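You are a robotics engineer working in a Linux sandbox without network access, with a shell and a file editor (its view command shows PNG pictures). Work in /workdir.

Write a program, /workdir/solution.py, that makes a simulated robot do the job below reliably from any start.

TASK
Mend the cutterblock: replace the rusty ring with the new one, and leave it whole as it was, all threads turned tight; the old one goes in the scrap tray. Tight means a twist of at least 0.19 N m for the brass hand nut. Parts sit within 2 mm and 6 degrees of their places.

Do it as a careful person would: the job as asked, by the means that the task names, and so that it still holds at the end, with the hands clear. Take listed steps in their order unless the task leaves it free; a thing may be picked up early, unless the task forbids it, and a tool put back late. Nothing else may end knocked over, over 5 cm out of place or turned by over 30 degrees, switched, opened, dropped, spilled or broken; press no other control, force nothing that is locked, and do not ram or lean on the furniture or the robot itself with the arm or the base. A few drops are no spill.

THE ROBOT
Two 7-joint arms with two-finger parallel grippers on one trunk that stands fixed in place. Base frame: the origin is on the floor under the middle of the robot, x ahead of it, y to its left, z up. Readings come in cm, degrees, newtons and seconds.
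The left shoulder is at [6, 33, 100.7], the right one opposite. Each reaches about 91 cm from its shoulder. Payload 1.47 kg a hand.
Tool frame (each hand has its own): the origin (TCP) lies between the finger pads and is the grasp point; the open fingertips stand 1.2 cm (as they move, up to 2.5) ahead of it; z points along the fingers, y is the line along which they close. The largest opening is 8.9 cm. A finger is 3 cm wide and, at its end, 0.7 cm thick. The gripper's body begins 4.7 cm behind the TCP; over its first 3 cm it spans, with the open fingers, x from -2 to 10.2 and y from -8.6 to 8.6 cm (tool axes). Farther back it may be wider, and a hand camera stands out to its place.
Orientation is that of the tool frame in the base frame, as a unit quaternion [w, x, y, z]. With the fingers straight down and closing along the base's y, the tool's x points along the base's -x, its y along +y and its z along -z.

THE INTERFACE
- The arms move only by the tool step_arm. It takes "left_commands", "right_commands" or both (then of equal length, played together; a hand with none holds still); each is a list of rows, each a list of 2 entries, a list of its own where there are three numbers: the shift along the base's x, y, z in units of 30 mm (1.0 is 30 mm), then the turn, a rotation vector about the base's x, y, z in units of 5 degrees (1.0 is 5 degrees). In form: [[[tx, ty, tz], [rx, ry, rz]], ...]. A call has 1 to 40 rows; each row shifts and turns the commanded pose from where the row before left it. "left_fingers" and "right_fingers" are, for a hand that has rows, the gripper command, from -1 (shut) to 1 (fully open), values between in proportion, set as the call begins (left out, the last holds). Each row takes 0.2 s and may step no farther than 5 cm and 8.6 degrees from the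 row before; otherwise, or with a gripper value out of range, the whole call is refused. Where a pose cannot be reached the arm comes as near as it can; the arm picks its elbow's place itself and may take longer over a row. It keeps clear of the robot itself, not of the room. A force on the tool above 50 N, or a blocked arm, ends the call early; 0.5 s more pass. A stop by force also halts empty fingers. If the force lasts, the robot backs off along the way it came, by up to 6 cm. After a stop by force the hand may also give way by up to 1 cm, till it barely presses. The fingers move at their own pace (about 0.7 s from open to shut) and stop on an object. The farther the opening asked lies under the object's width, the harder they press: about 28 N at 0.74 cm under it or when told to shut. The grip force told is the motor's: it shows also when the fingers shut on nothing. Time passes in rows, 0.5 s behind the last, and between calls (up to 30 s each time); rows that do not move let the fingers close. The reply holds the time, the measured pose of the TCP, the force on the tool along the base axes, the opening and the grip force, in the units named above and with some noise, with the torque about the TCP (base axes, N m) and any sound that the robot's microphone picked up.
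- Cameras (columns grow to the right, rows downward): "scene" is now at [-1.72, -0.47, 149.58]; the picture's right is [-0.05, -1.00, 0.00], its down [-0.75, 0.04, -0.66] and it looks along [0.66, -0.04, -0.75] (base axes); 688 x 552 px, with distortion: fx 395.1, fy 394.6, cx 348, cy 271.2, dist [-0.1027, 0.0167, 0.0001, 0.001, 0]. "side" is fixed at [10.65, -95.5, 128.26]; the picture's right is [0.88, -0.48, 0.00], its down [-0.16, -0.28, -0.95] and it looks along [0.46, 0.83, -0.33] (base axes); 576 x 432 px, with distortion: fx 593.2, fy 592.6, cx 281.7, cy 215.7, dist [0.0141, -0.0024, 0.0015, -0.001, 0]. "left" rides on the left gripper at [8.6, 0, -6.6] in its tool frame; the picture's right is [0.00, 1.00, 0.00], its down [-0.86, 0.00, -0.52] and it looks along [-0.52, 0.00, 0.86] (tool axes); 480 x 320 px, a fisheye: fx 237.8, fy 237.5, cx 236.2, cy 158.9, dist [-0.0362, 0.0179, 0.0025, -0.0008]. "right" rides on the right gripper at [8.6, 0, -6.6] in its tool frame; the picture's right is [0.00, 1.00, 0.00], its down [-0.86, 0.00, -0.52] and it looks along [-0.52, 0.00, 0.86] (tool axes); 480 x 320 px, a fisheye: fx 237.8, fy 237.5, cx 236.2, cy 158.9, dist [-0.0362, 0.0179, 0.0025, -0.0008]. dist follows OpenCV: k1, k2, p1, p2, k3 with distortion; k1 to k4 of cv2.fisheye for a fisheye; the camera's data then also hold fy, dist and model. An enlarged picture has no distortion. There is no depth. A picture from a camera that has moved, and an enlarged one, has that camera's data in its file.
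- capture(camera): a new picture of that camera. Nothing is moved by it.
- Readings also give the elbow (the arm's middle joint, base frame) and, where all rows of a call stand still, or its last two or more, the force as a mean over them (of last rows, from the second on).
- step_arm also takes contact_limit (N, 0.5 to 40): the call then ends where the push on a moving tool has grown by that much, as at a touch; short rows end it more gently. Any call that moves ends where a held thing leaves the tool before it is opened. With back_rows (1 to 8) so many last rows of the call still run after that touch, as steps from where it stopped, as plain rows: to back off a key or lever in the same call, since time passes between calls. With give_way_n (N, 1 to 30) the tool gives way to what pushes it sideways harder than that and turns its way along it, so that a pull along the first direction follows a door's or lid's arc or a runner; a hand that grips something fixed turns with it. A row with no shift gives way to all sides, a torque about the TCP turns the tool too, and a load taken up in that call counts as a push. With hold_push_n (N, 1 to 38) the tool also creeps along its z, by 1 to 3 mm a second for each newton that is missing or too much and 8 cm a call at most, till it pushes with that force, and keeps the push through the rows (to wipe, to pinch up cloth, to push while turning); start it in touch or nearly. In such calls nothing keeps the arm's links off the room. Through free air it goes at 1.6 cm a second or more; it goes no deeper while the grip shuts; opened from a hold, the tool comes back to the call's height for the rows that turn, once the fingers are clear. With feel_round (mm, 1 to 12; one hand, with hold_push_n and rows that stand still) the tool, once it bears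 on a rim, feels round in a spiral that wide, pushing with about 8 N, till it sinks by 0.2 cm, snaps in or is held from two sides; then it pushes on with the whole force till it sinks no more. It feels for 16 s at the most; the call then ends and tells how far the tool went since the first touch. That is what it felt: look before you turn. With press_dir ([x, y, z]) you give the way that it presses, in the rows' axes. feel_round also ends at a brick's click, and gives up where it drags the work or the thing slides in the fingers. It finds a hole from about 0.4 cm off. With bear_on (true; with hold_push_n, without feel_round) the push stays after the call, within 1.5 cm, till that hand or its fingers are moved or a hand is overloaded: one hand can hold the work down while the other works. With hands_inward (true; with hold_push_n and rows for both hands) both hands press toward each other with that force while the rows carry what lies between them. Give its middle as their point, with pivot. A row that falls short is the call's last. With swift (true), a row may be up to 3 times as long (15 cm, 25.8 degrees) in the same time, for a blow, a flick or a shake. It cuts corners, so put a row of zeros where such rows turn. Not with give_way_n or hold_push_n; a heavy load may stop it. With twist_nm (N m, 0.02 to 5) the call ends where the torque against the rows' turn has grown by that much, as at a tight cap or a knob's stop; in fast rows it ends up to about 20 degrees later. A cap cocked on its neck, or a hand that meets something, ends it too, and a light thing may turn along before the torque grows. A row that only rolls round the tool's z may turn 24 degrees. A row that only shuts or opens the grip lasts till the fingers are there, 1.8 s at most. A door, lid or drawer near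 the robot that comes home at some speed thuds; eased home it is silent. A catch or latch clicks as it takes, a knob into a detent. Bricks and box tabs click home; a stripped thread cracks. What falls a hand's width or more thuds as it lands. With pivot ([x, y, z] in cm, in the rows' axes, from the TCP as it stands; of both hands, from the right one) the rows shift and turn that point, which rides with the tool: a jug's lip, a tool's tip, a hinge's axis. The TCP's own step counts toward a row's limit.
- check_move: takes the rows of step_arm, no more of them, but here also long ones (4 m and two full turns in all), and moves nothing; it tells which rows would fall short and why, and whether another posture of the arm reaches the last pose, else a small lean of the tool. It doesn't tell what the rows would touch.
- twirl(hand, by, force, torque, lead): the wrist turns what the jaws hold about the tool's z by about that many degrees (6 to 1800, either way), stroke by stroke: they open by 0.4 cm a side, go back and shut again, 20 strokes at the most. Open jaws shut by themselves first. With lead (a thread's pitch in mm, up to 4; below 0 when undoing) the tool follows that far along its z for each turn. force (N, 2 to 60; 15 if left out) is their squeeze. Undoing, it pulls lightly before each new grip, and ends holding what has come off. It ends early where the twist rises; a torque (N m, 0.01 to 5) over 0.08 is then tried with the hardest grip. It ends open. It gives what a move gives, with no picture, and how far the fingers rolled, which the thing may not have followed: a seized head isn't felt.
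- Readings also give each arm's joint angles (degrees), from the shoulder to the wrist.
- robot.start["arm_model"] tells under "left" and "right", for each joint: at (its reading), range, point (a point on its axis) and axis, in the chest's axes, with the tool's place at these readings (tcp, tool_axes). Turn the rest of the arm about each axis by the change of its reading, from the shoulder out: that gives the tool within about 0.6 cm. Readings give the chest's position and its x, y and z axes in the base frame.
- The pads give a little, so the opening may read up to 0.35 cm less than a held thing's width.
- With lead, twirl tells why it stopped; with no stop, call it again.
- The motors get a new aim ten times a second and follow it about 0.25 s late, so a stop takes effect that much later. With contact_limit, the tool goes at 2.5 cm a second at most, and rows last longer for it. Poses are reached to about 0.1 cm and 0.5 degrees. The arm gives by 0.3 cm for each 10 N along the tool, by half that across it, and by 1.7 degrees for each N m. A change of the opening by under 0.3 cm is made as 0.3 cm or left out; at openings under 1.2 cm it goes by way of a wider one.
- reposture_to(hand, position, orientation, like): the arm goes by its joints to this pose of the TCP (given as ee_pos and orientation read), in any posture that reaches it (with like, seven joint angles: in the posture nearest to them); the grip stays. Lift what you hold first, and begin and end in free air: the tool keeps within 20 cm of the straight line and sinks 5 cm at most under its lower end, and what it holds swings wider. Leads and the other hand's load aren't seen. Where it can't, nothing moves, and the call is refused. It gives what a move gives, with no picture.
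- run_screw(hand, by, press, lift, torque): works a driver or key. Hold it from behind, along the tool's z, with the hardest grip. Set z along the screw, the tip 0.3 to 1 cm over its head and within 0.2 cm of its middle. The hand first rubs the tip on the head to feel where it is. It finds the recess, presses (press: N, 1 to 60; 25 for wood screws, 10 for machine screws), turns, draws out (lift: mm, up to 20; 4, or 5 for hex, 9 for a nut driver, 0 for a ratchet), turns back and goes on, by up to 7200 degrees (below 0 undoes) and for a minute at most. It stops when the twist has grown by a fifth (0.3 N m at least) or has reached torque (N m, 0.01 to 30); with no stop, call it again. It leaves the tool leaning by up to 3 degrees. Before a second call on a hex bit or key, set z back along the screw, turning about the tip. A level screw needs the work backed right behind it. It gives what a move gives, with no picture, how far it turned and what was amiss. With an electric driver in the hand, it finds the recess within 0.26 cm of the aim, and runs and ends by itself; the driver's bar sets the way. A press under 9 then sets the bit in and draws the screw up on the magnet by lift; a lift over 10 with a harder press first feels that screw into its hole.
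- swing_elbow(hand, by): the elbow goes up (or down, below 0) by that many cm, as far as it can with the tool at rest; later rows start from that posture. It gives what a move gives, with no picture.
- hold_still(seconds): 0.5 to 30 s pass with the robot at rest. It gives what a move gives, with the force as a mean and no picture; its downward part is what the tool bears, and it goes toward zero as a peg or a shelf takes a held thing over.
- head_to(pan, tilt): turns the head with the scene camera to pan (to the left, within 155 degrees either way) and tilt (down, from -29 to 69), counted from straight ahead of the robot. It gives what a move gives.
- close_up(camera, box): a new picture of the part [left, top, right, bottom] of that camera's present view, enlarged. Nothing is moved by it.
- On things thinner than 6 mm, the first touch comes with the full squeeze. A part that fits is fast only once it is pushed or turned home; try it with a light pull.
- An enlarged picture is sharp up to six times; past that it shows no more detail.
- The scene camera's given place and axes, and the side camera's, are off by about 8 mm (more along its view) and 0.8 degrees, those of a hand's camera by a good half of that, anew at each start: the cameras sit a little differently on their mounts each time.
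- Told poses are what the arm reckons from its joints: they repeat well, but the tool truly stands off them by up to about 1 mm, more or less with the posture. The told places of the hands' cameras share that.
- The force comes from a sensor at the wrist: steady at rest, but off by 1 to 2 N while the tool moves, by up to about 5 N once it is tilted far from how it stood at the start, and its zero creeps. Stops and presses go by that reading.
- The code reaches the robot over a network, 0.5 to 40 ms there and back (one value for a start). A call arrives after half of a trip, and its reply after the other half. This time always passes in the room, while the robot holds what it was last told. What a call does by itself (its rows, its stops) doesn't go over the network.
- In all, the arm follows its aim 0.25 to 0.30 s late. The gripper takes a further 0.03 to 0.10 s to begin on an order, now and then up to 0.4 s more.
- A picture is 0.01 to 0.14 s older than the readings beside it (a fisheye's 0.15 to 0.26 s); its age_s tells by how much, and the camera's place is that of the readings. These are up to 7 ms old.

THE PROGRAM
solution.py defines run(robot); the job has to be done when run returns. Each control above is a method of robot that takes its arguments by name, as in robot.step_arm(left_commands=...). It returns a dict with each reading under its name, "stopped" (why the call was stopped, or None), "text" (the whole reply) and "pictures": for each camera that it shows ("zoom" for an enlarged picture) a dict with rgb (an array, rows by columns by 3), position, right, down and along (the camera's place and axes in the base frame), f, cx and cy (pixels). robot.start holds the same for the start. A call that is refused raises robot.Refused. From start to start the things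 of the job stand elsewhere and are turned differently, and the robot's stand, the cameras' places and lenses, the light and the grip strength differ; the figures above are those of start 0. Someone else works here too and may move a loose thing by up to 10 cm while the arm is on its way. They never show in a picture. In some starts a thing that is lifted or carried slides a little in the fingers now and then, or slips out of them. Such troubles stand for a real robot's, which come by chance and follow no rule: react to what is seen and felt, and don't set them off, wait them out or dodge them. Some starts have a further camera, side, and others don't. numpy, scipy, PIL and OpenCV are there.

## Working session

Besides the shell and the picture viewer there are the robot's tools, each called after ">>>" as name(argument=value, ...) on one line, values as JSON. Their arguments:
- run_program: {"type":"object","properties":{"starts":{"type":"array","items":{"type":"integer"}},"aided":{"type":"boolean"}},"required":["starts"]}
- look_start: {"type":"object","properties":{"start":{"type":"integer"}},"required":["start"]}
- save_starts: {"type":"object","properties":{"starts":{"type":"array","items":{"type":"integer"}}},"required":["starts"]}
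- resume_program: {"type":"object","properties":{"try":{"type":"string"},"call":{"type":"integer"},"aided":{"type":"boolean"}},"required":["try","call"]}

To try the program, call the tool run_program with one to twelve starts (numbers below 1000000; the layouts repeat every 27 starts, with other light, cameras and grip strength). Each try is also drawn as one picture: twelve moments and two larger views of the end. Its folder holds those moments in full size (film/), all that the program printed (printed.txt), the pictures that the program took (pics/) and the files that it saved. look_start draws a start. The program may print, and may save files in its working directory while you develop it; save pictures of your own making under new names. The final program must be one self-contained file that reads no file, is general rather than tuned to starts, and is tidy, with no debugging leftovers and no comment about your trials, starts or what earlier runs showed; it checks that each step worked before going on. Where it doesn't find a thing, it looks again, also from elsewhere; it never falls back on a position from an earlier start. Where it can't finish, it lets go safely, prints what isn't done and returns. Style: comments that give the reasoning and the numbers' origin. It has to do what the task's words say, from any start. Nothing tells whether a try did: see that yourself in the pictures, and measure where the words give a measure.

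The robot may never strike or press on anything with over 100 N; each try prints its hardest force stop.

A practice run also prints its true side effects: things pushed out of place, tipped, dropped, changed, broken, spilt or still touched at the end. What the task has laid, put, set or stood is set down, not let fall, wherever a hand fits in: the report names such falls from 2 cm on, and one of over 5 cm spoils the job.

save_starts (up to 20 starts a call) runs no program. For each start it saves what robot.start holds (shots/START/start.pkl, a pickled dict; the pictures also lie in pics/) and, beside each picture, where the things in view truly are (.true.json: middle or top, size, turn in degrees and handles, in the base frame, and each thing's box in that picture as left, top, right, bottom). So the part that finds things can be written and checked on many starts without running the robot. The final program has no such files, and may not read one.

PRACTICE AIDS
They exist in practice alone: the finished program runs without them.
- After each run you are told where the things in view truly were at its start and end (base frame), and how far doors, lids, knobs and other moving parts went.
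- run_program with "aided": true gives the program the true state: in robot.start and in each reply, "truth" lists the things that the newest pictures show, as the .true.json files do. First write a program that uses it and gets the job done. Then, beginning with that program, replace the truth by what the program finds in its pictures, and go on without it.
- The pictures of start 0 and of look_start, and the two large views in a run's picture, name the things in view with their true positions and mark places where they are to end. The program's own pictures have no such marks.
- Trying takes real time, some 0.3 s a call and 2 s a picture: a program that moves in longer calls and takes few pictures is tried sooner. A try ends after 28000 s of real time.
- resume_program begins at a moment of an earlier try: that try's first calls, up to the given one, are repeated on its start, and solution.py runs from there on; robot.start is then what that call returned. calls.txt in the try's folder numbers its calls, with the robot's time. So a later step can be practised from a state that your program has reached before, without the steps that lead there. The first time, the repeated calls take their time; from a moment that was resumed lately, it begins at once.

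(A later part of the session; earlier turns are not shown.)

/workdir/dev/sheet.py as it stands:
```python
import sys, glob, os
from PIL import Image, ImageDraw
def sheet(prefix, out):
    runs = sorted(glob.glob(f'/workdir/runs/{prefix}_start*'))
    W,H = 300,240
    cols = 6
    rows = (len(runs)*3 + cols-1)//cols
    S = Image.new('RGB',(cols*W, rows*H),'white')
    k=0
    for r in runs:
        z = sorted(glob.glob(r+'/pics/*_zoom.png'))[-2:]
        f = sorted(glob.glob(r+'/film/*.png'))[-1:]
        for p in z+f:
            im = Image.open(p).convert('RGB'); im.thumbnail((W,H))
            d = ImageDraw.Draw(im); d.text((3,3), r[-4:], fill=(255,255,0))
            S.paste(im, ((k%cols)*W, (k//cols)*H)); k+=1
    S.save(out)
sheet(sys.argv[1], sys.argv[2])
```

>>> run_program(starts=[1072,1073,1074,1075,1076,1077,1078,1079,1080,1081,1082,1083])

```text
start 1072: the program ran to its end; ended at 562 s after 347 calls; force stops 0; side effects: none; picture: runs/064_start1072/film.png
truly, at the start (base frame, cm): ring middle [69.5, 7.0, 77.1], turned -70.0 degrees; ring middle [69.5, 7.0, 78.5], turned -50.0 degrees; ring middle [69.5, 7.0, 79.9], turned -30.0 degrees; ring middle [69.5, 7.0, 81.3], turned -10.0 degrees; ring middle [59.9, -7.8, 74.9], turned -142.0 degrees; ring middle [69.5, 7.0, 84.1], turned 30.0 degrees; top collar middle [69.5, 7.0, 85.2], turned 50.0 degrees; guide bearing middle [69.5, 7.0, 86.5], turned -90.0 degrees; brass hand nut middle [69.5, 7.0, 88.1], turned -90.0 degrees; rusty ring middle [69.5, 7.0, 82.7], turned 10.0 degrees; scrap tray top [68.1, -24.5, 74.4], turned -112.0 degrees; setting stand middle [69.5, 7.0, 81.2], turned -90.0 degrees
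truly, at the end (base frame, cm): ring middle [69.5, 7.0, 77.1], turned -70.0 degrees; ring middle [69.5, 7.0, 78.5], turned -49.0 degrees; ring middle [69.5, 7.0, 79.9], turned -29.0 degrees; ring middle [69.5, 7.0, 81.3], turned -9.0 degrees; ring middle [69.5, 7.0, 82.7], turned -169.0 degrees; ring middle [69.5, 7.0, 84.1], turned 30.0 degrees; top collar middle [69.5, 7.0, 85.2], turned 49.0 degrees; guide bearing middle [69.5, 7.0, 86.5], turned -89.0 degrees; brass hand nut middle [69.5, 7.0, 88.2], turned 127.0 degrees; rusty ring middle [67.8, -24.4, 75.3], turned -37.0 degrees; scrap tray top [68.1, -24.5, 74.4], turned -112.0 degrees
The cutterblock is mended.

start 1073: the program ran to its end; ended at 575 s after 364 calls; force stops 0; side effects: none; picture: runs/064_start1073/film.png
truly, at the start (base frame, cm): ring middle [69.5, 17.0, 77.1], turned -70.0 degrees; ring middle [69.5, 17.0, 78.5], turned -50.0 degrees; ring middle [69.5, 17.0, 79.9], turned -30.0 degrees; ring middle [69.5, 17.0, 81.3], turned -10.0 degrees; ring middle [75.9, 0.3, 74.9], turned 77.0 degrees; ring middle [69.5, 17.0, 84.1], turned 30.0 degrees; top collar middle [69.5, 17.0, 85.2], turned 50.0 degrees; guide bearing middle [69.5, 17.0, 86.5], turned -90.0 degrees; brass hand nut middle [69.5, 17.0, 88.1], turned -90.0 degrees; rusty ring middle [69.5, 17.0, 82.7], turned 10.0 degrees; scrap tray top [59.6, -10.6, 74.4], turned -77.0 degrees; scrap tray middle [59.6, -10.6, 75.2], turned -77.0 degrees; setting stand middle [69.5, 17.0, 81.2], turned -90.0 degrees
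truly, at the end (base frame, cm): ring middle [69.5, 17.0, 77.1], turned -70.0 degrees; ring middle [69.5, 17.0, 78.5], turned -50.0 degrees; ring middle [69.5, 17.0, 79.9], turned -30.0 degrees; ring middle [69.5, 17.0, 81.3], turned -10.0 degrees; ring middle [69.5, 17.0, 82.7], turned 10.0 degrees; ring middle [69.5, 17.0, 84.1], turned 30.0 degrees; top collar middle [69.5, 17.0, 85.2], turned 49.0 degrees; guide bearing middle [69.5, 17.0, 86.5], turned -90.0 degrees; brass hand nut middle [69.5, 17.0, 88.2], turned 137.0 degrees; rusty ring middle [59.6, -10.6, 75.3], turned -34.0 degrees; scrap tray top [59.6, -10.6, 74.4], turned -77.0 degrees; setting stand middle [69.5, 17.0, 81.2], turned -90.0 degrees; grooved post middle [58.5, -55.5, 82.3], turned -90.0 degrees; grooved post middle [58.5, -60.5, 82.3], turned 0.0 degrees
The cutterblock is mended.

start 1074: the program ran to its end; ended at 562 s after 347 calls; force stops 0; side effects: none; picture: runs/064_start1074/film.png
truly, at the start (base frame, cm): ring middle [69.5, 22.0, 77.1], turned -70.0 degrees; ring middle [69.5, 22.0, 78.5], turned -50.0 degrees; ring middle [69.5, 22.0, 79.9], turned -30.0 degrees; ring middle [69.5, 22.0, 81.3], turned -10.0 degrees; ring middle [55.7, -1.5, 74.9], turned -89.0 degrees; ring middle [69.5, 22.0, 84.1], turned 30.0 degrees; top collar middle [69.5, 22.0, 85.2], turned 50.0 degrees; guide bearing middle [69.5, 22.0, 86.5], turned -90.0 degrees; brass hand nut middle [69.5, 22.0, 88.1], turned -90.0 degrees; rusty ring middle [69.5, 22.0, 82.7], turned 10.0 degrees; scrap tray top [69.2, 0.2, 74.4], turned -17.0 degrees; scrap tray middle [69.2, 0.2, 75.2], turned -17.0 degrees
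truly, at the end (base frame, cm): ring middle [69.5, 22.0, 77.1], turned -70.0 degrees; ring middle [69.5, 22.0, 78.5], turned -49.0 degrees; ring middle [69.5, 22.0, 79.9], turned -29.0 degrees; ring middle [69.5, 22.0, 81.3], turned -9.0 degrees; ring middle [69.5, 22.0, 82.7], turned -170.0 degrees; ring middle [69.5, 22.0, 84.1], turned 30.0 degrees; top collar middle [69.5, 22.0, 85.2], turned 49.0 degrees; guide bearing middle [69.5, 22.0, 86.5], turned -93.0 degrees; brass hand nut middle [69.5, 22.0, 88.2], turned 137.0 degrees; rusty ring middle [69.0, 0.3, 75.3], turned 23.0 degrees; scrap tray top [69.2, 0.2, 74.4], turned -17.0 degrees; setting stand middle [69.5, 22.0, 81.2], turned -90.0 degrees; grooved post middle [58.5, -50.5, 82.3], turned -90.0 degrees; grooved post middle [58.5, -55.5, 82.3], turned 0.0 degrees; grooved post middle [58.5, -60.5, 82.3], turned 90.0 degrees
The cutterblock is mended.

start 1075: the program ran to its end; ended at 538 s after 343 calls; force stops 0; side effects: none; picture: runs/064_start1075/film.png
truly, at the start (base frame, cm): ring middle [69.5, 22.0, 77.1], turned -70.0 degrees; ring middle [69.5, 22.0, 78.5], turned -50.0 degrees; ring middle [69.5, 22.0, 79.9], turned -30.0 degrees; ring middle [69.5, 22.0, 81.3], turned -10.0 degrees; ring middle [69.8, 6.3, 74.9], turned 73.0 degrees; ring middle [69.5, 22.0, 84.1], turned 30.0 degrees; top collar middle [69.5, 22.0, 85.2], turned 50.0 degrees; guide bearing middle [69.5, 22.0, 86.5], turned -90.0 degrees; brass hand nut middle [69.5, 22.0, 88.1], turned -90.0 degrees; rusty ring middle [69.5, 22.0, 82.7], turned 10.0 degrees; scrap tray top [57.9, -5.4, 74.4], turned -101.0 degrees; scrap tray middle [57.9, -5.4, 75.2], turned -101.0 degrees
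truly, at the end (base frame, cm): ring middle [69.5, 22.0, 77.1], turned -70.0 degrees; ring middle [69.5, 22.0, 78.5], turned -50.0 degrees; ring middle [69.5, 22.0, 79.9], turned -30.0 degrees; ring middle [69.5, 22.0, 81.3], turned -10.0 degrees; ring middle [69.5, 22.0, 82.7], turned 10.0 degrees; ring middle [69.5, 22.0, 84.1], turned 30.0 degrees; top collar middle [69.5, 22.0, 85.2], turned 49.0 degrees; guide bearing middle [69.5, 22.0, 86.5], turned -90.0 degrees; brass hand nut middle [69.5, 22.0, 88.2], turned 62.0 degrees; rusty ring middle [57.5, -5.2, 75.3], turned -61.0 degrees; scrap tray top [57.9, -5.4, 74.4], turned -101.0 degrees; setting stand middle [69.5, 22.0, 81.2], turned -90.0 degrees; grooved post middle [58.5, -50.5, 82.3], turned -90.0 degrees; grooved post middle [58.5, -55.5, 82.3], turned 0.0 degrees; grooved post middle [58.5, -60.5, 82.3], turned 90.0 degrees
The cutterblock is mended.

start 1076: the program ran to its end; ended at 574 s after 367 calls; force stops 0; side effects: none; picture: runs/064_start1076/film.png
truly, at the start (base frame, cm): ring middle [69.5, 22.0, 77.1], turned -70.0 degrees; ring middle [69.5, 22.0, 78.5], turned -50.0 degrees; ring middle [69.5, 22.0, 79.9], turned -30.0 degrees; ring middle [69.5, 22.0, 81.3], turned -10.0 degrees; ring middle [56.0, 8.5, 74.9], turned 3.0 degrees; ring middle [69.5, 22.0, 84.1], turned 30.0 degrees; top collar middle [69.5, 22.0, 85.2], turned 50.0 degrees; guide bearing middle [69.5, 22.0, 86.5], turned -90.0 degrees; brass hand nut middle [69.5, 22.0, 88.1], turned -90.0 degrees; rusty ring middle [69.5, 22.0, 82.7], turned 10.0 degrees; scrap tray top [70.5, 2.1, 74.4], turned -134.0 degrees; scrap tray middle [70.5, 2.1, 75.2], turned -134.0 degrees
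truly, at the end (base frame, cm): ring middle [69.5, 22.0, 77.1], turned -69.0 degrees; ring middle [69.5, 22.0, 78.5], turned -49.0 degrees; ring middle [69.5, 22.0, 79.9], turned -28.0 degrees; ring middle [69.5, 22.0, 81.3], turned -7.0 degrees; ring middle [69.5, 22.0, 82.7], turned 12.0 degrees; ring middle [69.5, 22.0, 84.1], turned 31.0 degrees; top collar middle [69.5, 22.0, 85.2], turned 51.0 degrees; guide bearing middle [69.5, 22.0, 86.5], turned -89.0 degrees; brass hand nut middle [69.5, 22.0, 88.2], turned 60.0 degrees; rusty ring middle [70.5, 2.2, 75.3], turned -6.0 degrees; scrap tray top [70.5, 2.1, 74.4], turned -134.0 degrees; setting stand middle [69.5, 22.0, 81.2], turned -90.0 degrees; grooved post middle [58.5, -50.5, 82.3], turned -90.0 degrees; grooved post middle [58.5, -55.5, 82.3], turned 0.0 degrees; grooved post middle [58.5, -60.5, 82.3], turned 90.0 degrees
Trying again: the nut has slid in the fingers
Trying again: the ring doesn't bear on its seat
The cutterblock is mended.

start 1077: the program ran to its end; ended at 548 s after 344 calls; force stops 0; side effects: none; picture: runs/064_start1077/film.png
truly, at the start (base frame, cm): ring middle [69.5, 12.0, 77.1], turned -70.0 degrees; ring middle [69.5, 12.0, 78.5], turned -50.0 degrees; ring middle [69.5, 12.0, 79.9], turned -30.0 degrees; ring middle [69.5, 12.0, 81.3], turned -10.0 degrees; ring middle [63.1, -3.1, 74.9], turned -116.0 degrees; ring middle [69.5, 12.0, 84.1], turned 30.0 degrees; top collar middle [69.5, 12.0, 85.2], turned 50.0 degrees; guide bearing middle [69.5, 12.0, 86.5], turned -90.0 degrees; brass hand nut middle [69.5, 12.0, 88.1], turned -90.0 degrees; rusty ring middle [69.5, 12.0, 82.7], turned 10.0 degrees; scrap tray top [66.4, -18.2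, 74.4], turned -96.0 degrees; scrap tray middle [66.4, -18.2, 75.2], turned -96.0 degrees
truly, at the end (base frame, cm): ring middle [69.5, 12.0, 77.1], turned -71.0 degrees; ring middle [69.5, 12.0, 78.5], turned -51.0 degrees; ring middle [69.5, 12.0, 79.9], turned -30.0 degrees; ring middle [69.5, 12.0, 81.3], turned -10.0 degrees; ring middle [69.6, 12.0, 82.7], turned -171.0 degrees; ring middle [69.5, 12.0, 84.1], turned 29.0 degrees; top collar middle [69.5, 12.0, 85.2], turned 48.0 degrees; guide bearing middle [69.5, 12.0, 86.5], turned -91.0 degrees; brass hand nut middle [69.5, 12.0, 88.2], turned 140.0 degrees; rusty ring middle [66.4, -18.1, 75.3], turned -21.0 degrees; scrap tray top [66.4, -18.2, 74.4], turned -96.0 degrees; grooved post middle [58.5, -60.5, 82.3], turned -90.0 degrees; setting stand middle [69.5, 12.0, 81.2], turned -90.0 degrees
Trying again: the nut slipped out of the fingers
The cutterblock is mended.

start 1078: the program ran to its end; ended at 552 s after 347 calls; force stops 0; side effects: none; picture: runs/064_start1078/film.png
truly, at the start (base frame, cm): ring middle [74.5, 22.0, 77.1], turned -70.0 degrees; ring middle [74.5, 22.0, 78.5], turned -50.0 degrees; ring middle [74.5, 22.0, 79.9], turned -30.0 degrees; ring middle [74.5, 22.0, 81.3], turned -10.0 degrees; ring middle [70.7, 6.6, 74.9], turned 125.0 degrees; ring middle [74.5, 22.0, 84.1], turned 30.0 degrees; top collar middle [74.5, 22.0, 85.2], turned 50.0 degrees; guide bearing middle [74.5, 22.0, 86.5], turned -90.0 degrees; brass hand nut middle [74.5, 22.0, 88.1], turned -90.0 degrees; rusty ring middle [74.5, 22.0, 82.7], turned 10.0 degrees; scrap tray top [81.3, -8.2, 74.4], turned -83.0 degrees
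truly, at the end (base frame, cm): ring middle [74.5, 22.0, 77.1], turned -71.0 degrees; ring middle [74.5, 22.0, 78.5], turned -51.0 degrees; ring middle [74.5, 22.0, 79.9], turned -32.0 degrees; ring middle [74.5, 22.0, 81.3], turned -12.0 degrees; ring middle [74.5, 22.0, 82.7], turned -171.0 degrees; ring middle [74.5, 22.0, 84.1], turned 30.0 degrees; top collar middle [74.5, 22.0, 85.2], turned 50.0 degrees; guide bearing middle [74.5, 22.0, 86.5], turned -90.0 degrees; brass hand nut middle [74.5, 22.0, 88.2], turned 51.0 degrees; rusty ring middle [81.1, -8.2, 75.3], turned -24.0 degrees; scrap tray top [81.3, -8.2, 74.4], turned -83.0 degrees; setting stand middle [74.5, 22.0, 81.2], turned -90.0 degrees; grooved post middle [63.5, -50.5, 82.3], turned -90.0 degrees
The cutterblock is mended.

start 1079: the program ran to its end; ended at 647 s after 407 calls; force stops 0; side effects: none; picture: runs/064_start1079/film.png
truly, at the start (base frame, cm): ring middle [74.5, 22.0, 77.1], turned -70.0 degrees; ring middle [74.5, 22.0, 78.5], turned -50.0 degrees; ring middle [74.5, 22.0, 79.9], turned -30.0 degrees; ring middle [74.5, 22.0, 81.3], turned -10.0 degrees; ring middle [70.4, 5.0, 74.9], turned -15.0 degrees; ring middle [74.5, 22.0, 84.1], turned 30.0 degrees; top collar middle [74.5, 22.0, 85.2], turned 50.0 degrees; guide bearing middle [74.5, 22.0, 86.5], turned -90.0 degrees; brass hand nut middle [74.5, 22.0, 88.1], turned -90.0 degrees; rusty ring middle [74.5, 22.0, 82.7], turned 10.0 degrees; scrap tray top [71.0, -11.7, 74.4], turned -103.0 degrees; scrap tray middle [71.0, -11.7, 75.2], turned -103.0 degrees
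truly, at the end (base frame, cm): ring middle [74.5, 22.0, 77.1], turned -69.0 degrees; ring middle [74.5, 22.0, 78.5], turned -49.0 degrees; ring middle [74.5, 22.0, 79.9], turned -28.0 degrees; ring middle [74.5, 22.0, 81.3], turned -8.0 degrees; ring middle [74.5, 22.0, 82.7], turned 11.0 degrees; ring middle [74.5, 22.0, 84.1], turned -150.0 degrees; top collar middle [74.5, 22.0, 85.2], turned 50.0 degrees; guide bearing middle [74.5, 22.0, 86.5], turned -94.0 degrees; brass hand nut middle [74.5, 22.0, 88.2], turned 149.0 degrees; rusty ring middle [70.9, -11.6, 75.3], turned -14.0 degrees; scrap tray top [71.0, -11.8, 74.4], turned -103.0 degrees; setting stand middle [74.5, 22.0, 81.2], turned -90.0 degrees; grooved post middle [63.5, -50.5, 82.3], turned -90.0 degrees
Trying again: the fingers met something at the new ring
Trying again: the ring slipped out of the fingers
The cutterblock is mended.

start 1080: the program ran to its end; ended at 533 s after 346 calls; force stops 0; side effects: none; picture: runs/064_start1080/film.png
truly, at the start (base frame, cm): ring middle [69.5, 17.0, 77.1], turned -70.0 degrees; ring middle [69.5, 17.0, 78.5], turned -50.0 degrees; ring middle [69.5, 17.0, 79.9], turned -30.0 degrees; ring middle [69.5, 17.0, 81.3], turned -10.0 degrees; ring middle [60.5, 2.2, 74.9], turned 75.0 degrees; ring middle [69.5, 17.0, 84.1], turned 30.0 degrees; top collar middle [69.5, 17.0, 85.2], turned 50.0 degrees; guide bearing middle [69.5, 17.0, 86.5], turned -90.0 degrees; brass hand nut middle [69.5, 17.0, 88.1], turned -90.0 degrees; rusty ring middle [69.5, 17.0, 82.7], turned 10.0 degrees; scrap tray top [63.0, -11.3, 74.4], turned -111.0 degrees; scrap tray middle [63.0, -11.3, 75.2], turned -111.0 degrees; setting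 stand middle [69.5, 17.0, 81.2], turned -90.0 degrees
truly, at the end (base frame, cm): ring middle [69.5, 17.0, 77.1], turned -70.0 degrees; ring middle [69.5, 17.0, 78.5], turned -50.0 degrees; ring middle [69.5, 17.0, 79.9], turned -30.0 degrees; ring middle [69.5, 17.0, 81.3], turned -10.0 degrees; ring middle [69.5, 17.0, 82.7], turned 10.0 degrees; ring middle [69.5, 17.0, 84.1], turned 30.0 degrees; top collar middle [69.5, 17.0, 85.2], turned 50.0 degrees; guide bearing middle [69.5, 17.0, 86.5], turned -90.0 degrees; brass hand nut middle [69.5, 17.0, 88.2], turned 144.0 degrees; rusty ring middle [63.2, -11.3, 75.3], turned -18.0 degrees; scrap tray top [63.0, -11.3, 74.4], turned -111.0 degrees; setting stand middle [69.5, 17.0, 81.2], turned -90.0 degrees; grooved post middle [58.5, -55.5, 82.3], turned -90.0 degrees; grooved post middle [58.5, -60.5, 82.3], turned 0.0 degrees
The cutterblock is mended.

start 1081: the program ran to its end; ended at 553 s after 347 calls; force stops 0; side effects: none; picture: runs/064_start1081/film.png
truly, at the start (base frame, cm): ring middle [69.5, 12.0, 77.1], turned -70.0 degrees; ring middle [69.5, 12.0, 78.5], turned -50.0 degrees; ring middle [69.5, 12.0, 79.9], turned -30.0 degrees; ring middle [69.5, 12.0, 81.3], turned -10.0 degrees; ring middle [57.1, 7.3, 74.9], turned 83.0 degrees; ring middle [69.5, 12.0, 84.1], turned 30.0 degrees; top collar middle [69.5, 12.0, 85.2], turned 50.0 degrees; guide bearing middle [69.5, 12.0, 86.5], turned -90.0 degrees; brass hand nut middle [69.5, 12.0, 88.1], turned -90.0 degrees; rusty ring middle [69.5, 12.0, 82.7], turned 10.0 degrees; scrap tray top [59.3, -9.2, 74.4], turned -118.0 degrees; scrap tray middle [59.3, -9.2, 75.2], turned -118.0 degrees
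truly, at the end (base frame, cm): ring middle [69.5, 12.0, 77.1], turned -70.0 degrees; ring middle [69.5, 12.0, 78.5], turned -51.0 degrees; ring middle [69.5, 12.0, 79.9], turned -32.0 degrees; ring middle [69.5, 12.0, 81.3], turned -12.0 degrees; ring middle [69.5, 12.0, 82.7], turned 9.0 degrees; ring middle [69.5, 12.0, 84.1], turned 30.0 degrees; top collar middle [69.5, 12.0, 85.2], turned 51.0 degrees; guide bearing middle [69.5, 12.0, 86.5], turned -90.0 degrees; brass hand nut middle [69.5, 12.0, 88.2], turned 57.0 degrees; rusty ring middle [59.5, -9.2, 75.3], turned -78.0 degrees; scrap tray top [59.3, -9.2, 74.4], turned -118.0 degrees; grooved post middle [58.5, -60.5, 82.3], turned -90.0 degrees; setting stand middle [69.5, 12.0, 81.2], turned -90.0 degrees
The cutterblock is mended.

start 1082: the program ran to its end; ended at 539 s after 342 calls; force stops 0; side effects: none; picture: runs/064_start1082/film.png
truly, at the start (base frame, cm): ring middle [69.5, 12.0, 77.1], turned -70.0 degrees; ring middle [69.5, 12.0, 78.5], turned -50.0 degrees; ring middle [69.5, 12.0, 79.9], turned -30.0 degrees; ring middle [69.5, 12.0, 81.3], turned -10.0 degrees; ring middle [55.3, 2.1, 74.9], turned -127.0 degrees; ring middle [69.5, 12.0, 84.1], turned 30.0 degrees; top collar middle [69.5, 12.0, 85.2], turned 50.0 degrees; guide bearing middle [69.5, 12.0, 86.5], turned -90.0 degrees; brass hand nut middle [69.5, 12.0, 88.1], turned -90.0 degrees; rusty ring middle [69.5, 12.0, 82.7], turned 10.0 degrees; scrap tray top [62.5, -14.2, 74.4], turned -127.0 degrees; setting stand middle [69.5, 12.0, 81.2], turned -90.0 degrees; scrap tray middle [62.5, -14.2, 75.2], turned -127.0 degrees
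truly, at the end (base frame, cm): ring middle [69.5, 12.0, 77.1], turned -70.0 degrees; ring middle [69.5, 12.0, 78.5], turned -50.0 degrees; ring middle [69.5, 12.0, 79.9], turned -30.0 degrees; ring middle [69.5, 12.0, 81.3], turned -10.0 degrees; ring middle [69.5, 12.0, 82.7], turned -170.0 degrees; ring middle [69.5, 12.0, 84.1], turned 30.0 degrees; top collar middle [69.5, 12.0, 85.2], turned 50.0 degrees; guide bearing middle [69.5, 12.0, 86.5], turned -90.0 degrees; brass hand nut middle [69.5, 12.0, 88.2], turned 133.0 degrees; rusty ring middle [62.4, -14.2, 75.3], turned -20.0 degrees; scrap tray top [62.5, -14.2, 74.4], turned -127.0 degrees; grooved post middle [58.5, -60.5, 82.3], turned -90.0 degrees; setting stand middle [69.5, 12.0, 81.2], turned -90.0 degrees
The cutterblock is mended.

start 1083: the program ran to its end; ended at 549 s after 347 calls; force stops 0; side effects: none; picture: runs/064_start1083/film.png
truly, at the start (base frame, cm): ring middle [74.5, 27.0, 77.1], turned -70.0 degrees; ring middle [74.5, 27.0, 78.5], turned -50.0 degrees; ring middle [74.5, 27.0, 79.9], turned -30.0 degrees; ring middle [74.5, 27.0, 81.3], turned -10.0 degrees; ring middle [60.5, 10.8, 74.9], turned 100.0 degrees; ring middle [74.5, 27.0, 84.1], turned 30.0 degrees; top collar middle [74.5, 27.0, 85.2], turned 50.0 degrees; guide bearing middle [74.5, 27.0, 86.5], turned -90.0 degrees; brass hand nut middle [74.5, 27.0, 88.1], turned -90.0 degrees; rusty ring middle [74.5, 27.0, 82.7], turned 10.0 degrees; scrap tray top [77.3, -3.0, 74.4], turned -110.0 degrees
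truly, at the end (base frame, cm): ring middle [74.5, 27.0, 77.1], turned -70.0 degrees; ring middle [74.5, 27.0, 78.5], turned -50.0 degrees; ring middle [74.5, 27.0, 79.9], turned -30.0 degrees; ring middle [74.5, 27.0, 81.3], turned -10.0 degrees; ring middle [74.5, 27.0, 82.7], turned 10.0 degrees; ring middle [74.5, 27.0, 84.1], turned 30.0 degrees; top collar middle [74.5, 27.0, 85.2], turned 49.0 degrees; guide bearing middle [74.5, 27.0, 86.5], turned -94.0 degrees; brass hand nut middle [74.5, 27.0, 88.2], turned 133.0 degrees; rusty ring middle [77.4, -3.0, 75.3], turned -6.0 degrees; scrap tray top [77.3, -3.0, 74.4], turned -110.0 degrees; setting stand middle [74.5, 27.0, 81.2], turned -90.0 degrees; grooved post middle [63.5, -45.5, 82.3], turned -90.0 degrees; grooved post middle [63.5, -50.5, 82.3], turned 0.0 degrees
The cutterblock is mended.
```

```bash
cd /workdir && grep -l "bear on its seat" runs/*/printed.txt; echo; grep -l "fingers met something" runs/*/printed.txt; echo; cat dev/peek.py; head -5 runs/064_start1076/calls.txt; python3 dev/sheet.py 064 /workdir/pics/sheet064.png
```

```text
runs/063_start1064/printed.txt
runs/064_start1076/printed.txt

runs/043_start138/printed.txt
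runs/043_start140/printed.txt
runs/064_start1079/printed.txt

def run(robot):
    print('\n'.join(l for l in robot.start['text'].splitlines() if not l.startswith(('right_','chest','head'))))
1 3.5 s step_arm
2 7.2 s reposture_to
3 8.9 s step_arm
4 10.0 s head_to
5 10.1 s capture
```

```bash
cd /workdir && cut -c1-200 runs/064_start1076/calls.txt | sed -n 170,300p
```

```text
170 253.7 s step_arm
171 254.7 s hold_still
172 254.7 s capture
173 256.0 s check_move
174 259.6 s step_arm
175 260.7 s hold_still
176 260.7 s close_up
177 261.9 s check_move
178 262.9 s step_arm
179 265.2 s step_arm
180 266.9 s step_arm
181 270.7 s step_arm
182 270.8 s check_move
183 274.4 s step_arm
184 275.4 s hold_still
185 275.4 s capture
186 276.6 s hold_still
187 276.7 s close_up
188 280.1 s step_arm
189 282.6 s step_arm
190 283.6 s step_arm
191 284.7 s step_arm
192 285.7 s hold_still
193 285.7 s close_up
194 288.5 s check_move
195 291.1 s step_arm
196 292.1 s hold_still
197 292.2 s close_up
198 295.0 s check_move
199 295.9 s step_arm
200 298.3 s step_arm
201 299.8 s step_arm
202 300.9 s step_arm
203 304.3 s step_arm
204 305.3 s hold_still
205 305.3 s close_up
206 307.7 s step_arm
207 308.7 s hold_still
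208 308.7 s close_up
209 311.2 s step_arm
210 313.3 s step_arm
211 315.7 s step_arm
212 321.2 s step_arm
213 322.6 s step_arm
214 325.1 s step_arm
215 326.2 s step_arm
216 327.2 s step_arm
217 328.1 s step_arm
218 329.2 s hold_still
219 329.2 s close_up
220 330.4 s check_move
221 334.3 s step_arm
222 335.3 s hold_still
223 335.3 s close_up
224 337.9 s check_move
225 338.8 s step_arm
226 341.2 s step_arm
227 342.9 s step_arm
228 344.0 s step_arm
229 347.6 s step_arm
230 348.6 s hold_still
231 348.7 s close_up
232 350.8 s step_arm
233 353.0 s step_arm
234 355.3 s step_arm
235 359.6 s step_arm
236 361.2 s step_arm
237 364.1 s step_arm
238 366.0 s step_arm
239 369.0 s step_arm
240 370.7 s step_arm
241 371.8 s hold_still
242 371.8 s close_up
243 373.8 s step_arm
244 376.0 s step_arm
245 378.1 s step_arm
246 382.8 s step_arm
247 383.8 s step_arm
248 384.7 s step_arm
249 385.8 s hold_still
250 385.8 s close_up
251 386.8 s check_move
252 391.9 s step_arm
253 392.9 s hold_still
254 392.9 s close_up
255 394.2 s check_move
256 395.1 s step_arm
257 397.5 s step_arm
258 399.0 s step_arm
259 400.2 s step_arm
260 404.2 s step_arm
261 405.2 s hold_still
262 405.2 s close_up
263 407.4 s step_arm
264 409.5 s step_arm
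265 411.8 s step_arm
266 412.8 s step_arm
267 415.9 s step_arm
268 417.5 s step_arm
269 418.9 s step_arm
270 419.8 s step_arm
271 420.9 s step_arm
272 422.0 s hold_still
273 422.0 s close_up
274 422.8 s check_move
275 426.8 s step_arm
276 427.9 s hold_still
277 427.9 s close_up
278 429.6 s check_move
279 430.5 s step_arm
280 432.9 s step_arm
281 434.6 s step_arm
282 435.7 s step_arm
283 439.7 s step_arm
284 440.8 s hold_still
285 440.8 s close_up
286 442.8 s step_arm
287 445.0 s step_arm
288 447.4 s step_arm
289 448.3 s step_arm
290 450.6 s step_arm
291 451.5 s step_arm
292 452.5 s step_arm
293 453.5 s hold_still
294 453.5 s close_up
295 454.5 s check_move
296 458.3 s step_arm
297 459.3 s hold_still
298 459.3 s close_up
299 460.2 s check_move
300 461.2 s step_arm
```

View /workdir/pics/sheet064.png

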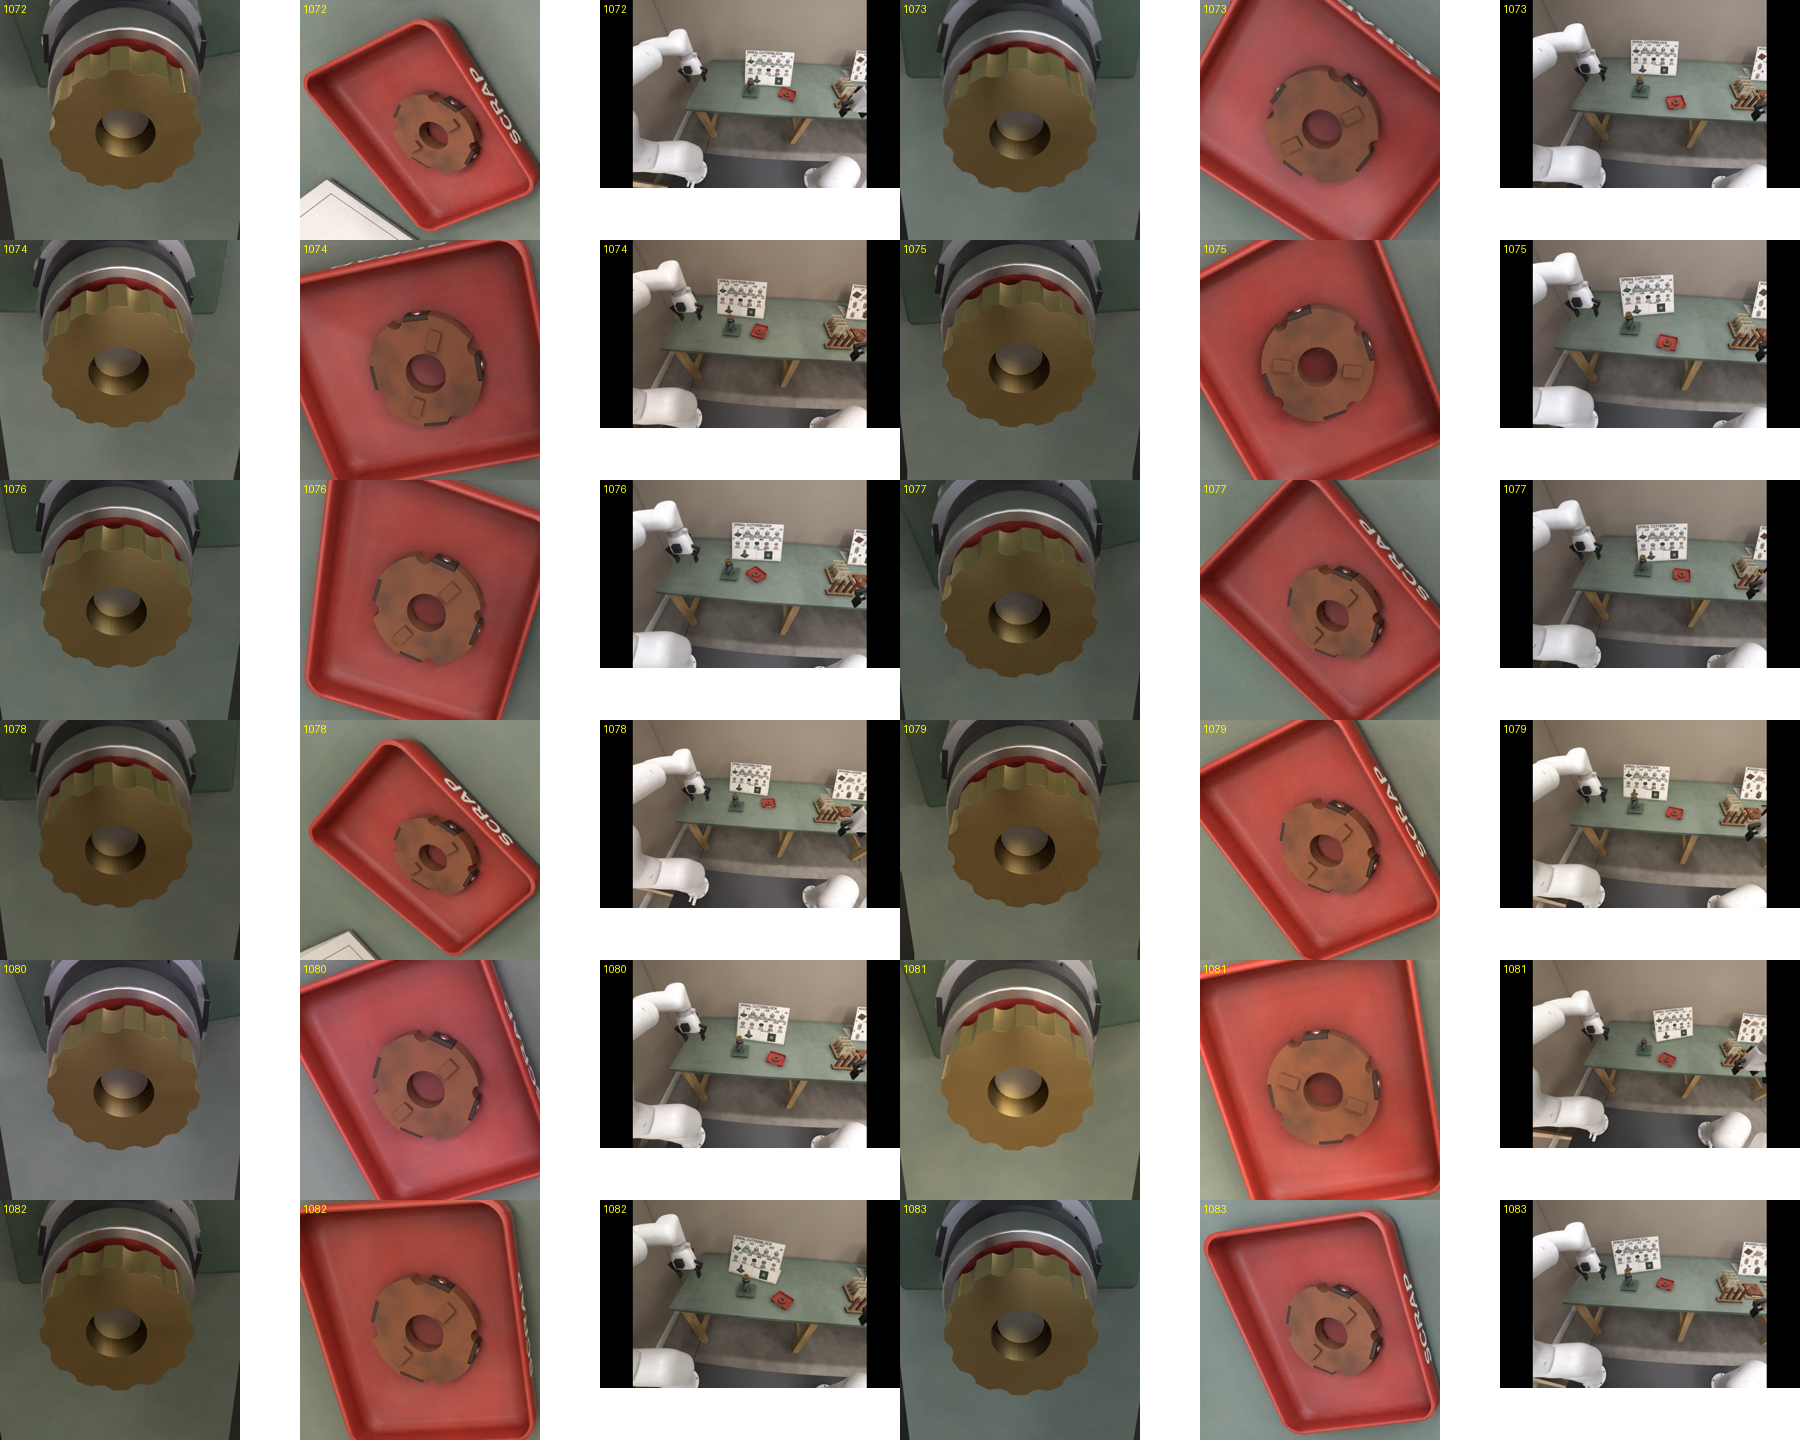

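```bash
cd /workdir && cat dev/peek2.py dev/peek3.py | head -60; sed -n 1770,1816p solution.py; grep -n "^SEATED\|^ON_THE_DOGS\|^WINDINGS\|^DOG_PLAY\|^SPINDLE_SHOULDER" -B2 solution.py; grep -n "def feel" -A22 solution.py; grep -n "def play" -A45 solution.py
```

```text
def run(robot):
    def show(t,r): print(t,r['left_ee_pos'],r['left_ft_force'],r['left_gripper_width'],r['stopped'])
    show('start',robot.start)
    show('hold',robot.hold_still(seconds=0.5))
    show('zero row',robot.step_arm(left_commands=[[[0,0,0],[0,0,0]]]))
    for i in range(3): show('up 0.3 mm',robot.step_arm(left_commands=[[[0,0,0.01],[0,0,0]]]))
    show('open',robot.step_arm(left_commands=[[[0,0,0],[0,0,0]]],left_fingers=0.5))
    for i in range(2): show('up 1.5 cm',robot.step_arm(left_commands=[[[0,0,0.5],[0,0,0]]]))
def run(robot):
    def show(t,r): print(t,r['time_s'],r['left_ee_pos'],r['left_ft_force'],r['left_gripper_width'],r['stopped'])
    show('start',robot.start)
    show('push',robot.step_arm(left_commands=[[[0,0,0],[0,0,0]]]*2,hold_push_n=3))
    show('open',robot.step_arm(left_commands=[[[0,0,0],[0,0,0]]],left_fingers=0.5))
    show('up 3 cm',robot.step_arm(left_commands=[[[0,0,1],[0,0,0]],[[0,0,0],[0,0,0]]]))
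        if not self.inspect(ring):
            ring.pose = None
        if ring.pose is None or not self.in_tray(ring):
            raise Trouble("the rusty ring doesn't lie in the tray")

    def measure_base(self, view):
        """Sees the uppermost part on the spindle, past whatever the hand holds."""
        base, blockers = self.bench.base, self.bench.spindle()
        if self.held:
            held = self.held.shape
            blockers.append((self.arm.pose @ self.grip, held.radius + 0.05, -held.below, held.above))
        pose, quality = fit(view, base.shape, *around(view, base.pose.p, 0.7), base.pose.R[None], ON_A_PLANE, blockers)
        # The black collar's rim hardly shows against the ring under it, so less will do just where it should be.
        if quality < GOOD_FIT - 0.1 * (apart(pose.p, base.pose.p) < 0.25):
            self.find_stand(base)
            raise Trouble("the " + base.name + " wasn't seen on the spindle")
        self.move_stand(flat(pose.p - self.bench.stand.p))
        base.pose = pose

    def over_seat(self, part):
        """The tool pose that holds the part level over the spindle, turned to the dogs beneath."""
        place = self.bench.stand.p + UP * (SPINDLE_TOP + part.shape.below + 1.1)
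        if part.shape in (RING, COLLAR):
            yaws = self.bench.base.pose.yaw - (SLOT_ANGLE if part.shape is RING else 0) + np.array([0, 180])
            tools = [level(place, yaw) @ self.grip.inverse() for yaw in yaws]
            return min(tools, key=lambda tool: abs(self.arm.stance(tool)[6] - 180))
        # The nut needs a whole stroke ahead of it; the bearing gets the turn that it had.
        as_it_was = self.arm.stance(level(place) @ self.grip.inverse())[6]
        winding = WINDINGS[1] if part.shape is NUT else np.clip(as_it_was, *WINDINGS)
        return Pose(place, (self.arm.posed(place, winding) @ self.grip).aligned(UP).R) @ self.grip.inverse()

    def line_up(self, part):
        """Holds the part over the spindle and corrects by pictures that show both."""
        self.travel(self.over_seat(part))
        for _ in range(4):
            view = self.eye.close([(self.arm.pose @ self.grip).p, self.bench.base.pose.p], RING.radius + 0.3)
            seen = self.measure_grip(view)
            if not seen or differ(self.grip, grip_on(part.shape)):
                self.set_down(RIGHT_WAY_UP)
                raise Trouble("the " + part.name + " has slid in the fingers")
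            self.measure_base(view)
            before, tool = self.arm.pose, self.over_seat(part)
            self.go(tool)
            if np.linalg.norm(tool.p - before.p) < 0.3 and tool.angle_to(before) < 4:
                return tool
        raise Trouble("the " + part.name + " can't be lined up with the spindle")

153-
154-DOG_HEIGHT = 0.4        # two dogs on each ring engage a slot under the next part
155:DOG_PLAY = 0.5          # degrees that the stack can be twisted either way for each cm of its height
--
157-NUT_TOP = 15.0          # heights over the bench: the tight nut's top,
158-SPINDLE_TOP = 14.4      # the spindle's tip,
159:SPINDLE_SHOULDER = 13.0     # the end of its thread
--
825-# The winding is the wrist's roll, counted from where the hand camera is nearest
826-# to the shoulder. The last joint's ends lie near 0 and 360, give or take 30 with the elbow.
827:WINDINGS = (40.0, 320.0)
--
1486-TIGHT = 0.30            # N m: well over the 0.19 asked, and about what the nut had before
1487-# A part is down in its place, or rests on the dogs, when it is less than this above its place.
1488:SEATED, ON_THE_DOGS = 0.5 * DOG_HEIGHT, 1.5 * DOG_HEIGHT
947:    def feel(self, end, step=0.12, limit=5.0):
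948-        """Moves till the tool meets something; True if it did. Short rows make a gentle touch."""
949-        return not self.play(self.between(self.pose, end, step), contact_limit=limit)
950-
951-    def roll(self, degrees, rate=24.0, rise=0.0, **options):
952-        """Rolls a tool that points down, anticlockwise from above; False if something stopped it."""
953-        count = int(np.ceil(abs(degrees) / rate))
954-        shares = np.arange(1, count + 1) / count
955-        return self.play([self.pose.spun(-degrees * s).raised(rise * s) for s in shares], **options)
956-
957-    def grip(self, opening):
958-        self.play([self.pose], opening)
959-
960-    def rest(self):
961-        self.read(self.robot.hold_still(seconds=0.5))
962-
963-
964-class Eye:
965-    """The camera on the working hand."""
966-
967-    def __init__(self, robot, arm):
968-        self.robot, self.arm = robot, arm
969-        self.lens = View(robot.start["pictures"][arm.side])
--
1205:    def feel(self, end, **options):
1206-        touched = self.arm.feel(end, **options)
1207-        self.check_hold()
1208-        return touched
1209-
1210-    def travel(self, end, opening=None):
1211-        hand = self.hand()
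1212-        if opening is not None:
1213-            hand = np.vstack([hand, hand_points(opening, tips_ahead(opening))])
1214-        corners = self.plan.way(end, hand)
1215-        if corners is None:
1216-            raise Trouble("there is no clear way for the hand")
1217-        self.go(*corners, opening=opening)
1218-
1219-    def look(self):
1220-        return self.eye.wide(self.bench, self.hand())
1221-
1222-    def overlook(self, point, winding):
1223-        """A pose from which the camera has the point in the middle of its picture, or as nearly as it reaches.
1224-
1225-        A load is kept lower, in case it slips.
1226-        """
1227-        height = self.bench.z + (19 if self.held else 27)
921:    def play(self, poses, opening=None, **options):
922-        """Runs the tool through the poses, one in each row; False if something stopped it."""
923-        rows = self.rows([self.pose] + poses)
924-        if opening is not None:
925-            options[self.side + "_fingers"] = float(np.clip(2 * opening / FULLY_OPEN - 1, -1, 1))
926-        for i in range(0, len(rows), 40):
927-            self.read(self.robot.step_arm(**{self.side + "_commands": rows[i:i + 40]}, **options))
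928-            if self.stopped:
929-                return False
930-        return True
931-
932-    def could_play(self, poses):
933-        """Asks the robot whether it can follow these poses; they may lie far apart."""
934-        rows = self.rows([self.pose] + poses)
935-        return "would fall short" not in " ".join(self.robot.check_move(**{self.side + "_commands": rows}))
936-
937-    def go(self, *corners, opening=None, step=3.5):
938-        """A move through free air; a still row at each corner keeps the arm from cutting it."""
939-        poses = [self.pose]
940-        for corner in corners:
941-            poses += self.between(poses[-1], corner, step) + [corner]
942-        if not self.play(poses[1:], opening):
943-            raise Trouble("a move was stopped: " + self.stopped)
944-        if np.linalg.norm(self.pose.p - corners[-1].p) > 0.8 or self.pose.angle_to(corners[-1]) > 3:
945-            raise Trouble("the arm fell short")
946-
947-    def feel(self, end, step=0.12, limit=5.0):
948-        """Moves till the tool meets something; True if it did. Short rows make a gentle touch."""
949-        return not self.play(self.between(self.pose, end, step), contact_limit=limit)
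950-
951-    def roll(self, degrees, rate=24.0, rise=0.0, **options):
952-        """Rolls a tool that points down, anticlockwise from above; False if something stopped it."""
953-        count = int(np.ceil(abs(degrees) / rate))
954-        shares = np.arange(1, count + 1) / count
955-        return self.play([self.pose.spun(-degrees * s).raised(rise * s) for s in shares], **options)
956-
957-    def grip(self, opening):
958-        self.play([self.pose], opening)
959-
960-    def rest(self):
961-        self.read(self.robot.hold_still(seconds=0.5))
962-
963-
964-class Eye:
965-    """The camera on the working hand."""
966-
```

```bash
cd /workdir && ls runs/064_start1076/pics | grep png | tr '\n' ' '; echo; cut -c1-100 runs/063_start1064/calls.txt | sed -n 235,320p | tr '\n' ';'
```

```text
000_left.png 000_right.png 000_scene.png 000_side.png 006_scene.png 010_left.png 012_zoom.png 016_zoom.png 020_zoom.png 024_zoom.png 031_left.png 035_left.png 037_zoom.png 042_zoom.png 050_zoom.png 059_zoom.png 068_zoom.png 077_zoom.png 086_zoom.png 095_zoom.png 105_zoom.png 116_left.png 118_zoom.png 123_left.png 126_zoom.png 135_zoom.png 145_left.png 148_zoom.png 157_zoom.png 167_left.png 169_zoom.png 177_zoom.png 181_zoom.png 191_left.png 193_zoom.png 201_zoom.png 204_left.png 209_zoom.png 219_left.png 221_zoom.png 227_zoom.png 232_zoom.png 240_zoom.png 244_zoom.png 256_zoom.png 260_zoom.png 269_zoom.png 281_zoom.png 290_zoom.png 294_zoom.png 303_zoom.png 314_zoom.png 319_zoom.png 327_zoom.png 337_zoom.png 341_zoom.png 349_zoom.png 358_zoom.png 365_zoom.png 373_zoom.png 380_zoom.png 388_zoom.png 395_zoom.png 407_zoom.png 410_left.png 412_zoom.png 
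235 378.8 s step_arm;236 379.8 s step_arm;237 380.9 s step_arm;238 381.9 s hold_still;239 381.9 s close_up;240 383.2 s check_move;241 387.2 s step_arm;242 388.2 s hold_still;243 388.2 s close_up;244 390.6 s check_move;245 391.5 s step_arm;246 393.9 s step_arm;247 395.6 s step_arm;248 396.7 s step_arm;249 400.3 s step_arm;250 401.4 s hold_still;251 401.4 s close_up;252 403.7 s step_arm;253 405.8 s step_arm;254 408.8 s step_arm;255 409.8 s step_arm;256 414.9 s step_arm;257 416.2 s step_arm;258 417.8 s step_arm;259 427.2 s step_arm;260 435.7 s step_arm;261 442.9 s step_arm;262 444.6 s step_arm;263 447.2 s step_arm;264 452.7 s step_arm;265 453.8 s hold_still;266 453.8 s close_up;267 456.0 s step_arm;268 457.0 s hold_still;269 457.0 s close_up;270 459.2 s step_arm;271 461.4 s step_arm;272 463.9 s step_arm;273 466.9 s step_arm;274 468.5 s step_arm;275 477.1 s step_arm;276 485.6 s step_arm;277 493.4 s step_arm;278 494.8 s step_arm;279 496.1 s step_arm;280 497.1 s step_arm;281 498.2 s step_arm;282 499.2 s hold_still;283 499.2 s close_up;284 500.4 s check_move;285 504.0 s step_arm;286 505.0 s hold_still;287 505.0 s close_up;288 507.1 s check_move;289 508.1 s step_arm;290 510.4 s step_arm;291 512.1 s step_arm;292 513.2 s step_arm;293 517.0 s step_arm;294 518.0 s hold_still;295 518.1 s close_up;296 520.3 s step_arm;297 522.5 s step_arm;298 524.8 s step_arm;299 527.1 s step_arm;300 528.0 s step_arm;301 529.0 s step_arm;302 530.0 s hold_still;303 530.0 s close_up;304 531.1 s check_move;305 534.6 s step_arm;306 535.6 s hold_still;307 535.6 s close_up;308 536.5 s check_move;309 537.5 s step_arm;310 539.9 s step_arm;311 541.5 s step_arm;312 542.7 s step_arm;313 546.5 s step_arm;314 547.5 s hold_still;315 547.5 s close_up;316 549.5 s step_arm;317 553.1 s step_arm;318 556.5 s step_arm;319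 558.3 s step_arm;320 559.3 s step_arm;
```

```bash
cd /workdir && cp dev/peek.py solution.py && grep -n "def recover\|def attempt\|def retry\|Trying again" -B12 -A25 dev/final_c.py | sed -n 1,90p
```

```text
1504-
1505-    def __init__(self, robot):
1506-        super().__init__(robot)
1507-        self.to_do = [TAKE_APART, SCRAP, BUILD_UP, TIGHTEN]
1508-        self.nut_height = None      # of the nut's middle on the whole block
1509-
1510-    def persist(self, step, *arguments):
1511-        """Repeats a step after a trouble; each step starts from whatever state it finds."""
1512-        for _ in range(8):
1513-            try:
1514-                return step(*arguments)
1515-            except (Trouble, self.robot.Refused) as trouble:
1516:                print("Trying again:", trouble)
1517-                self.back_off()
1518-        raise Stuck("the same step failed again and again")
1519-
1520-    def back_off(self):
1521-        """Draws the hand straight up into free air; empty jaws open first."""
1522-        if not self.held and self.arm.width < FULLY_OPEN - 1:
1523-            self.arm.grip(self.arm.width + FINGER_ROOM if self.arm.width > 3 else 5.5)
1524-        try:
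1525-            self.lift_clear(0)
1526-        except Trouble as trouble:
1527-            print("While backing off,", trouble)
1528-
1529-    def clasp(self, part):
1530-        """Shuts the jaws on a part that is between them."""
1531-        self.arm.grip(0)
1532-        if not self.jaws_hold(part):
1533-            self.arm.grip(2 * part.shape.radius + FINGER_ROOM)
1534-            raise Trouble("the jaws didn't close on the " + part.name)
1535-
1536-    def take_up(self, part, pose):
1537-        """Notes that the jaws have the part, which was at that pose; they centre it between them."""
1538-        self.grip = self.arm.pose.inverse() @ pose
1539-        self.grip.p[1] = 0
1540-        self.held, part.pose = part, None
1541-
```

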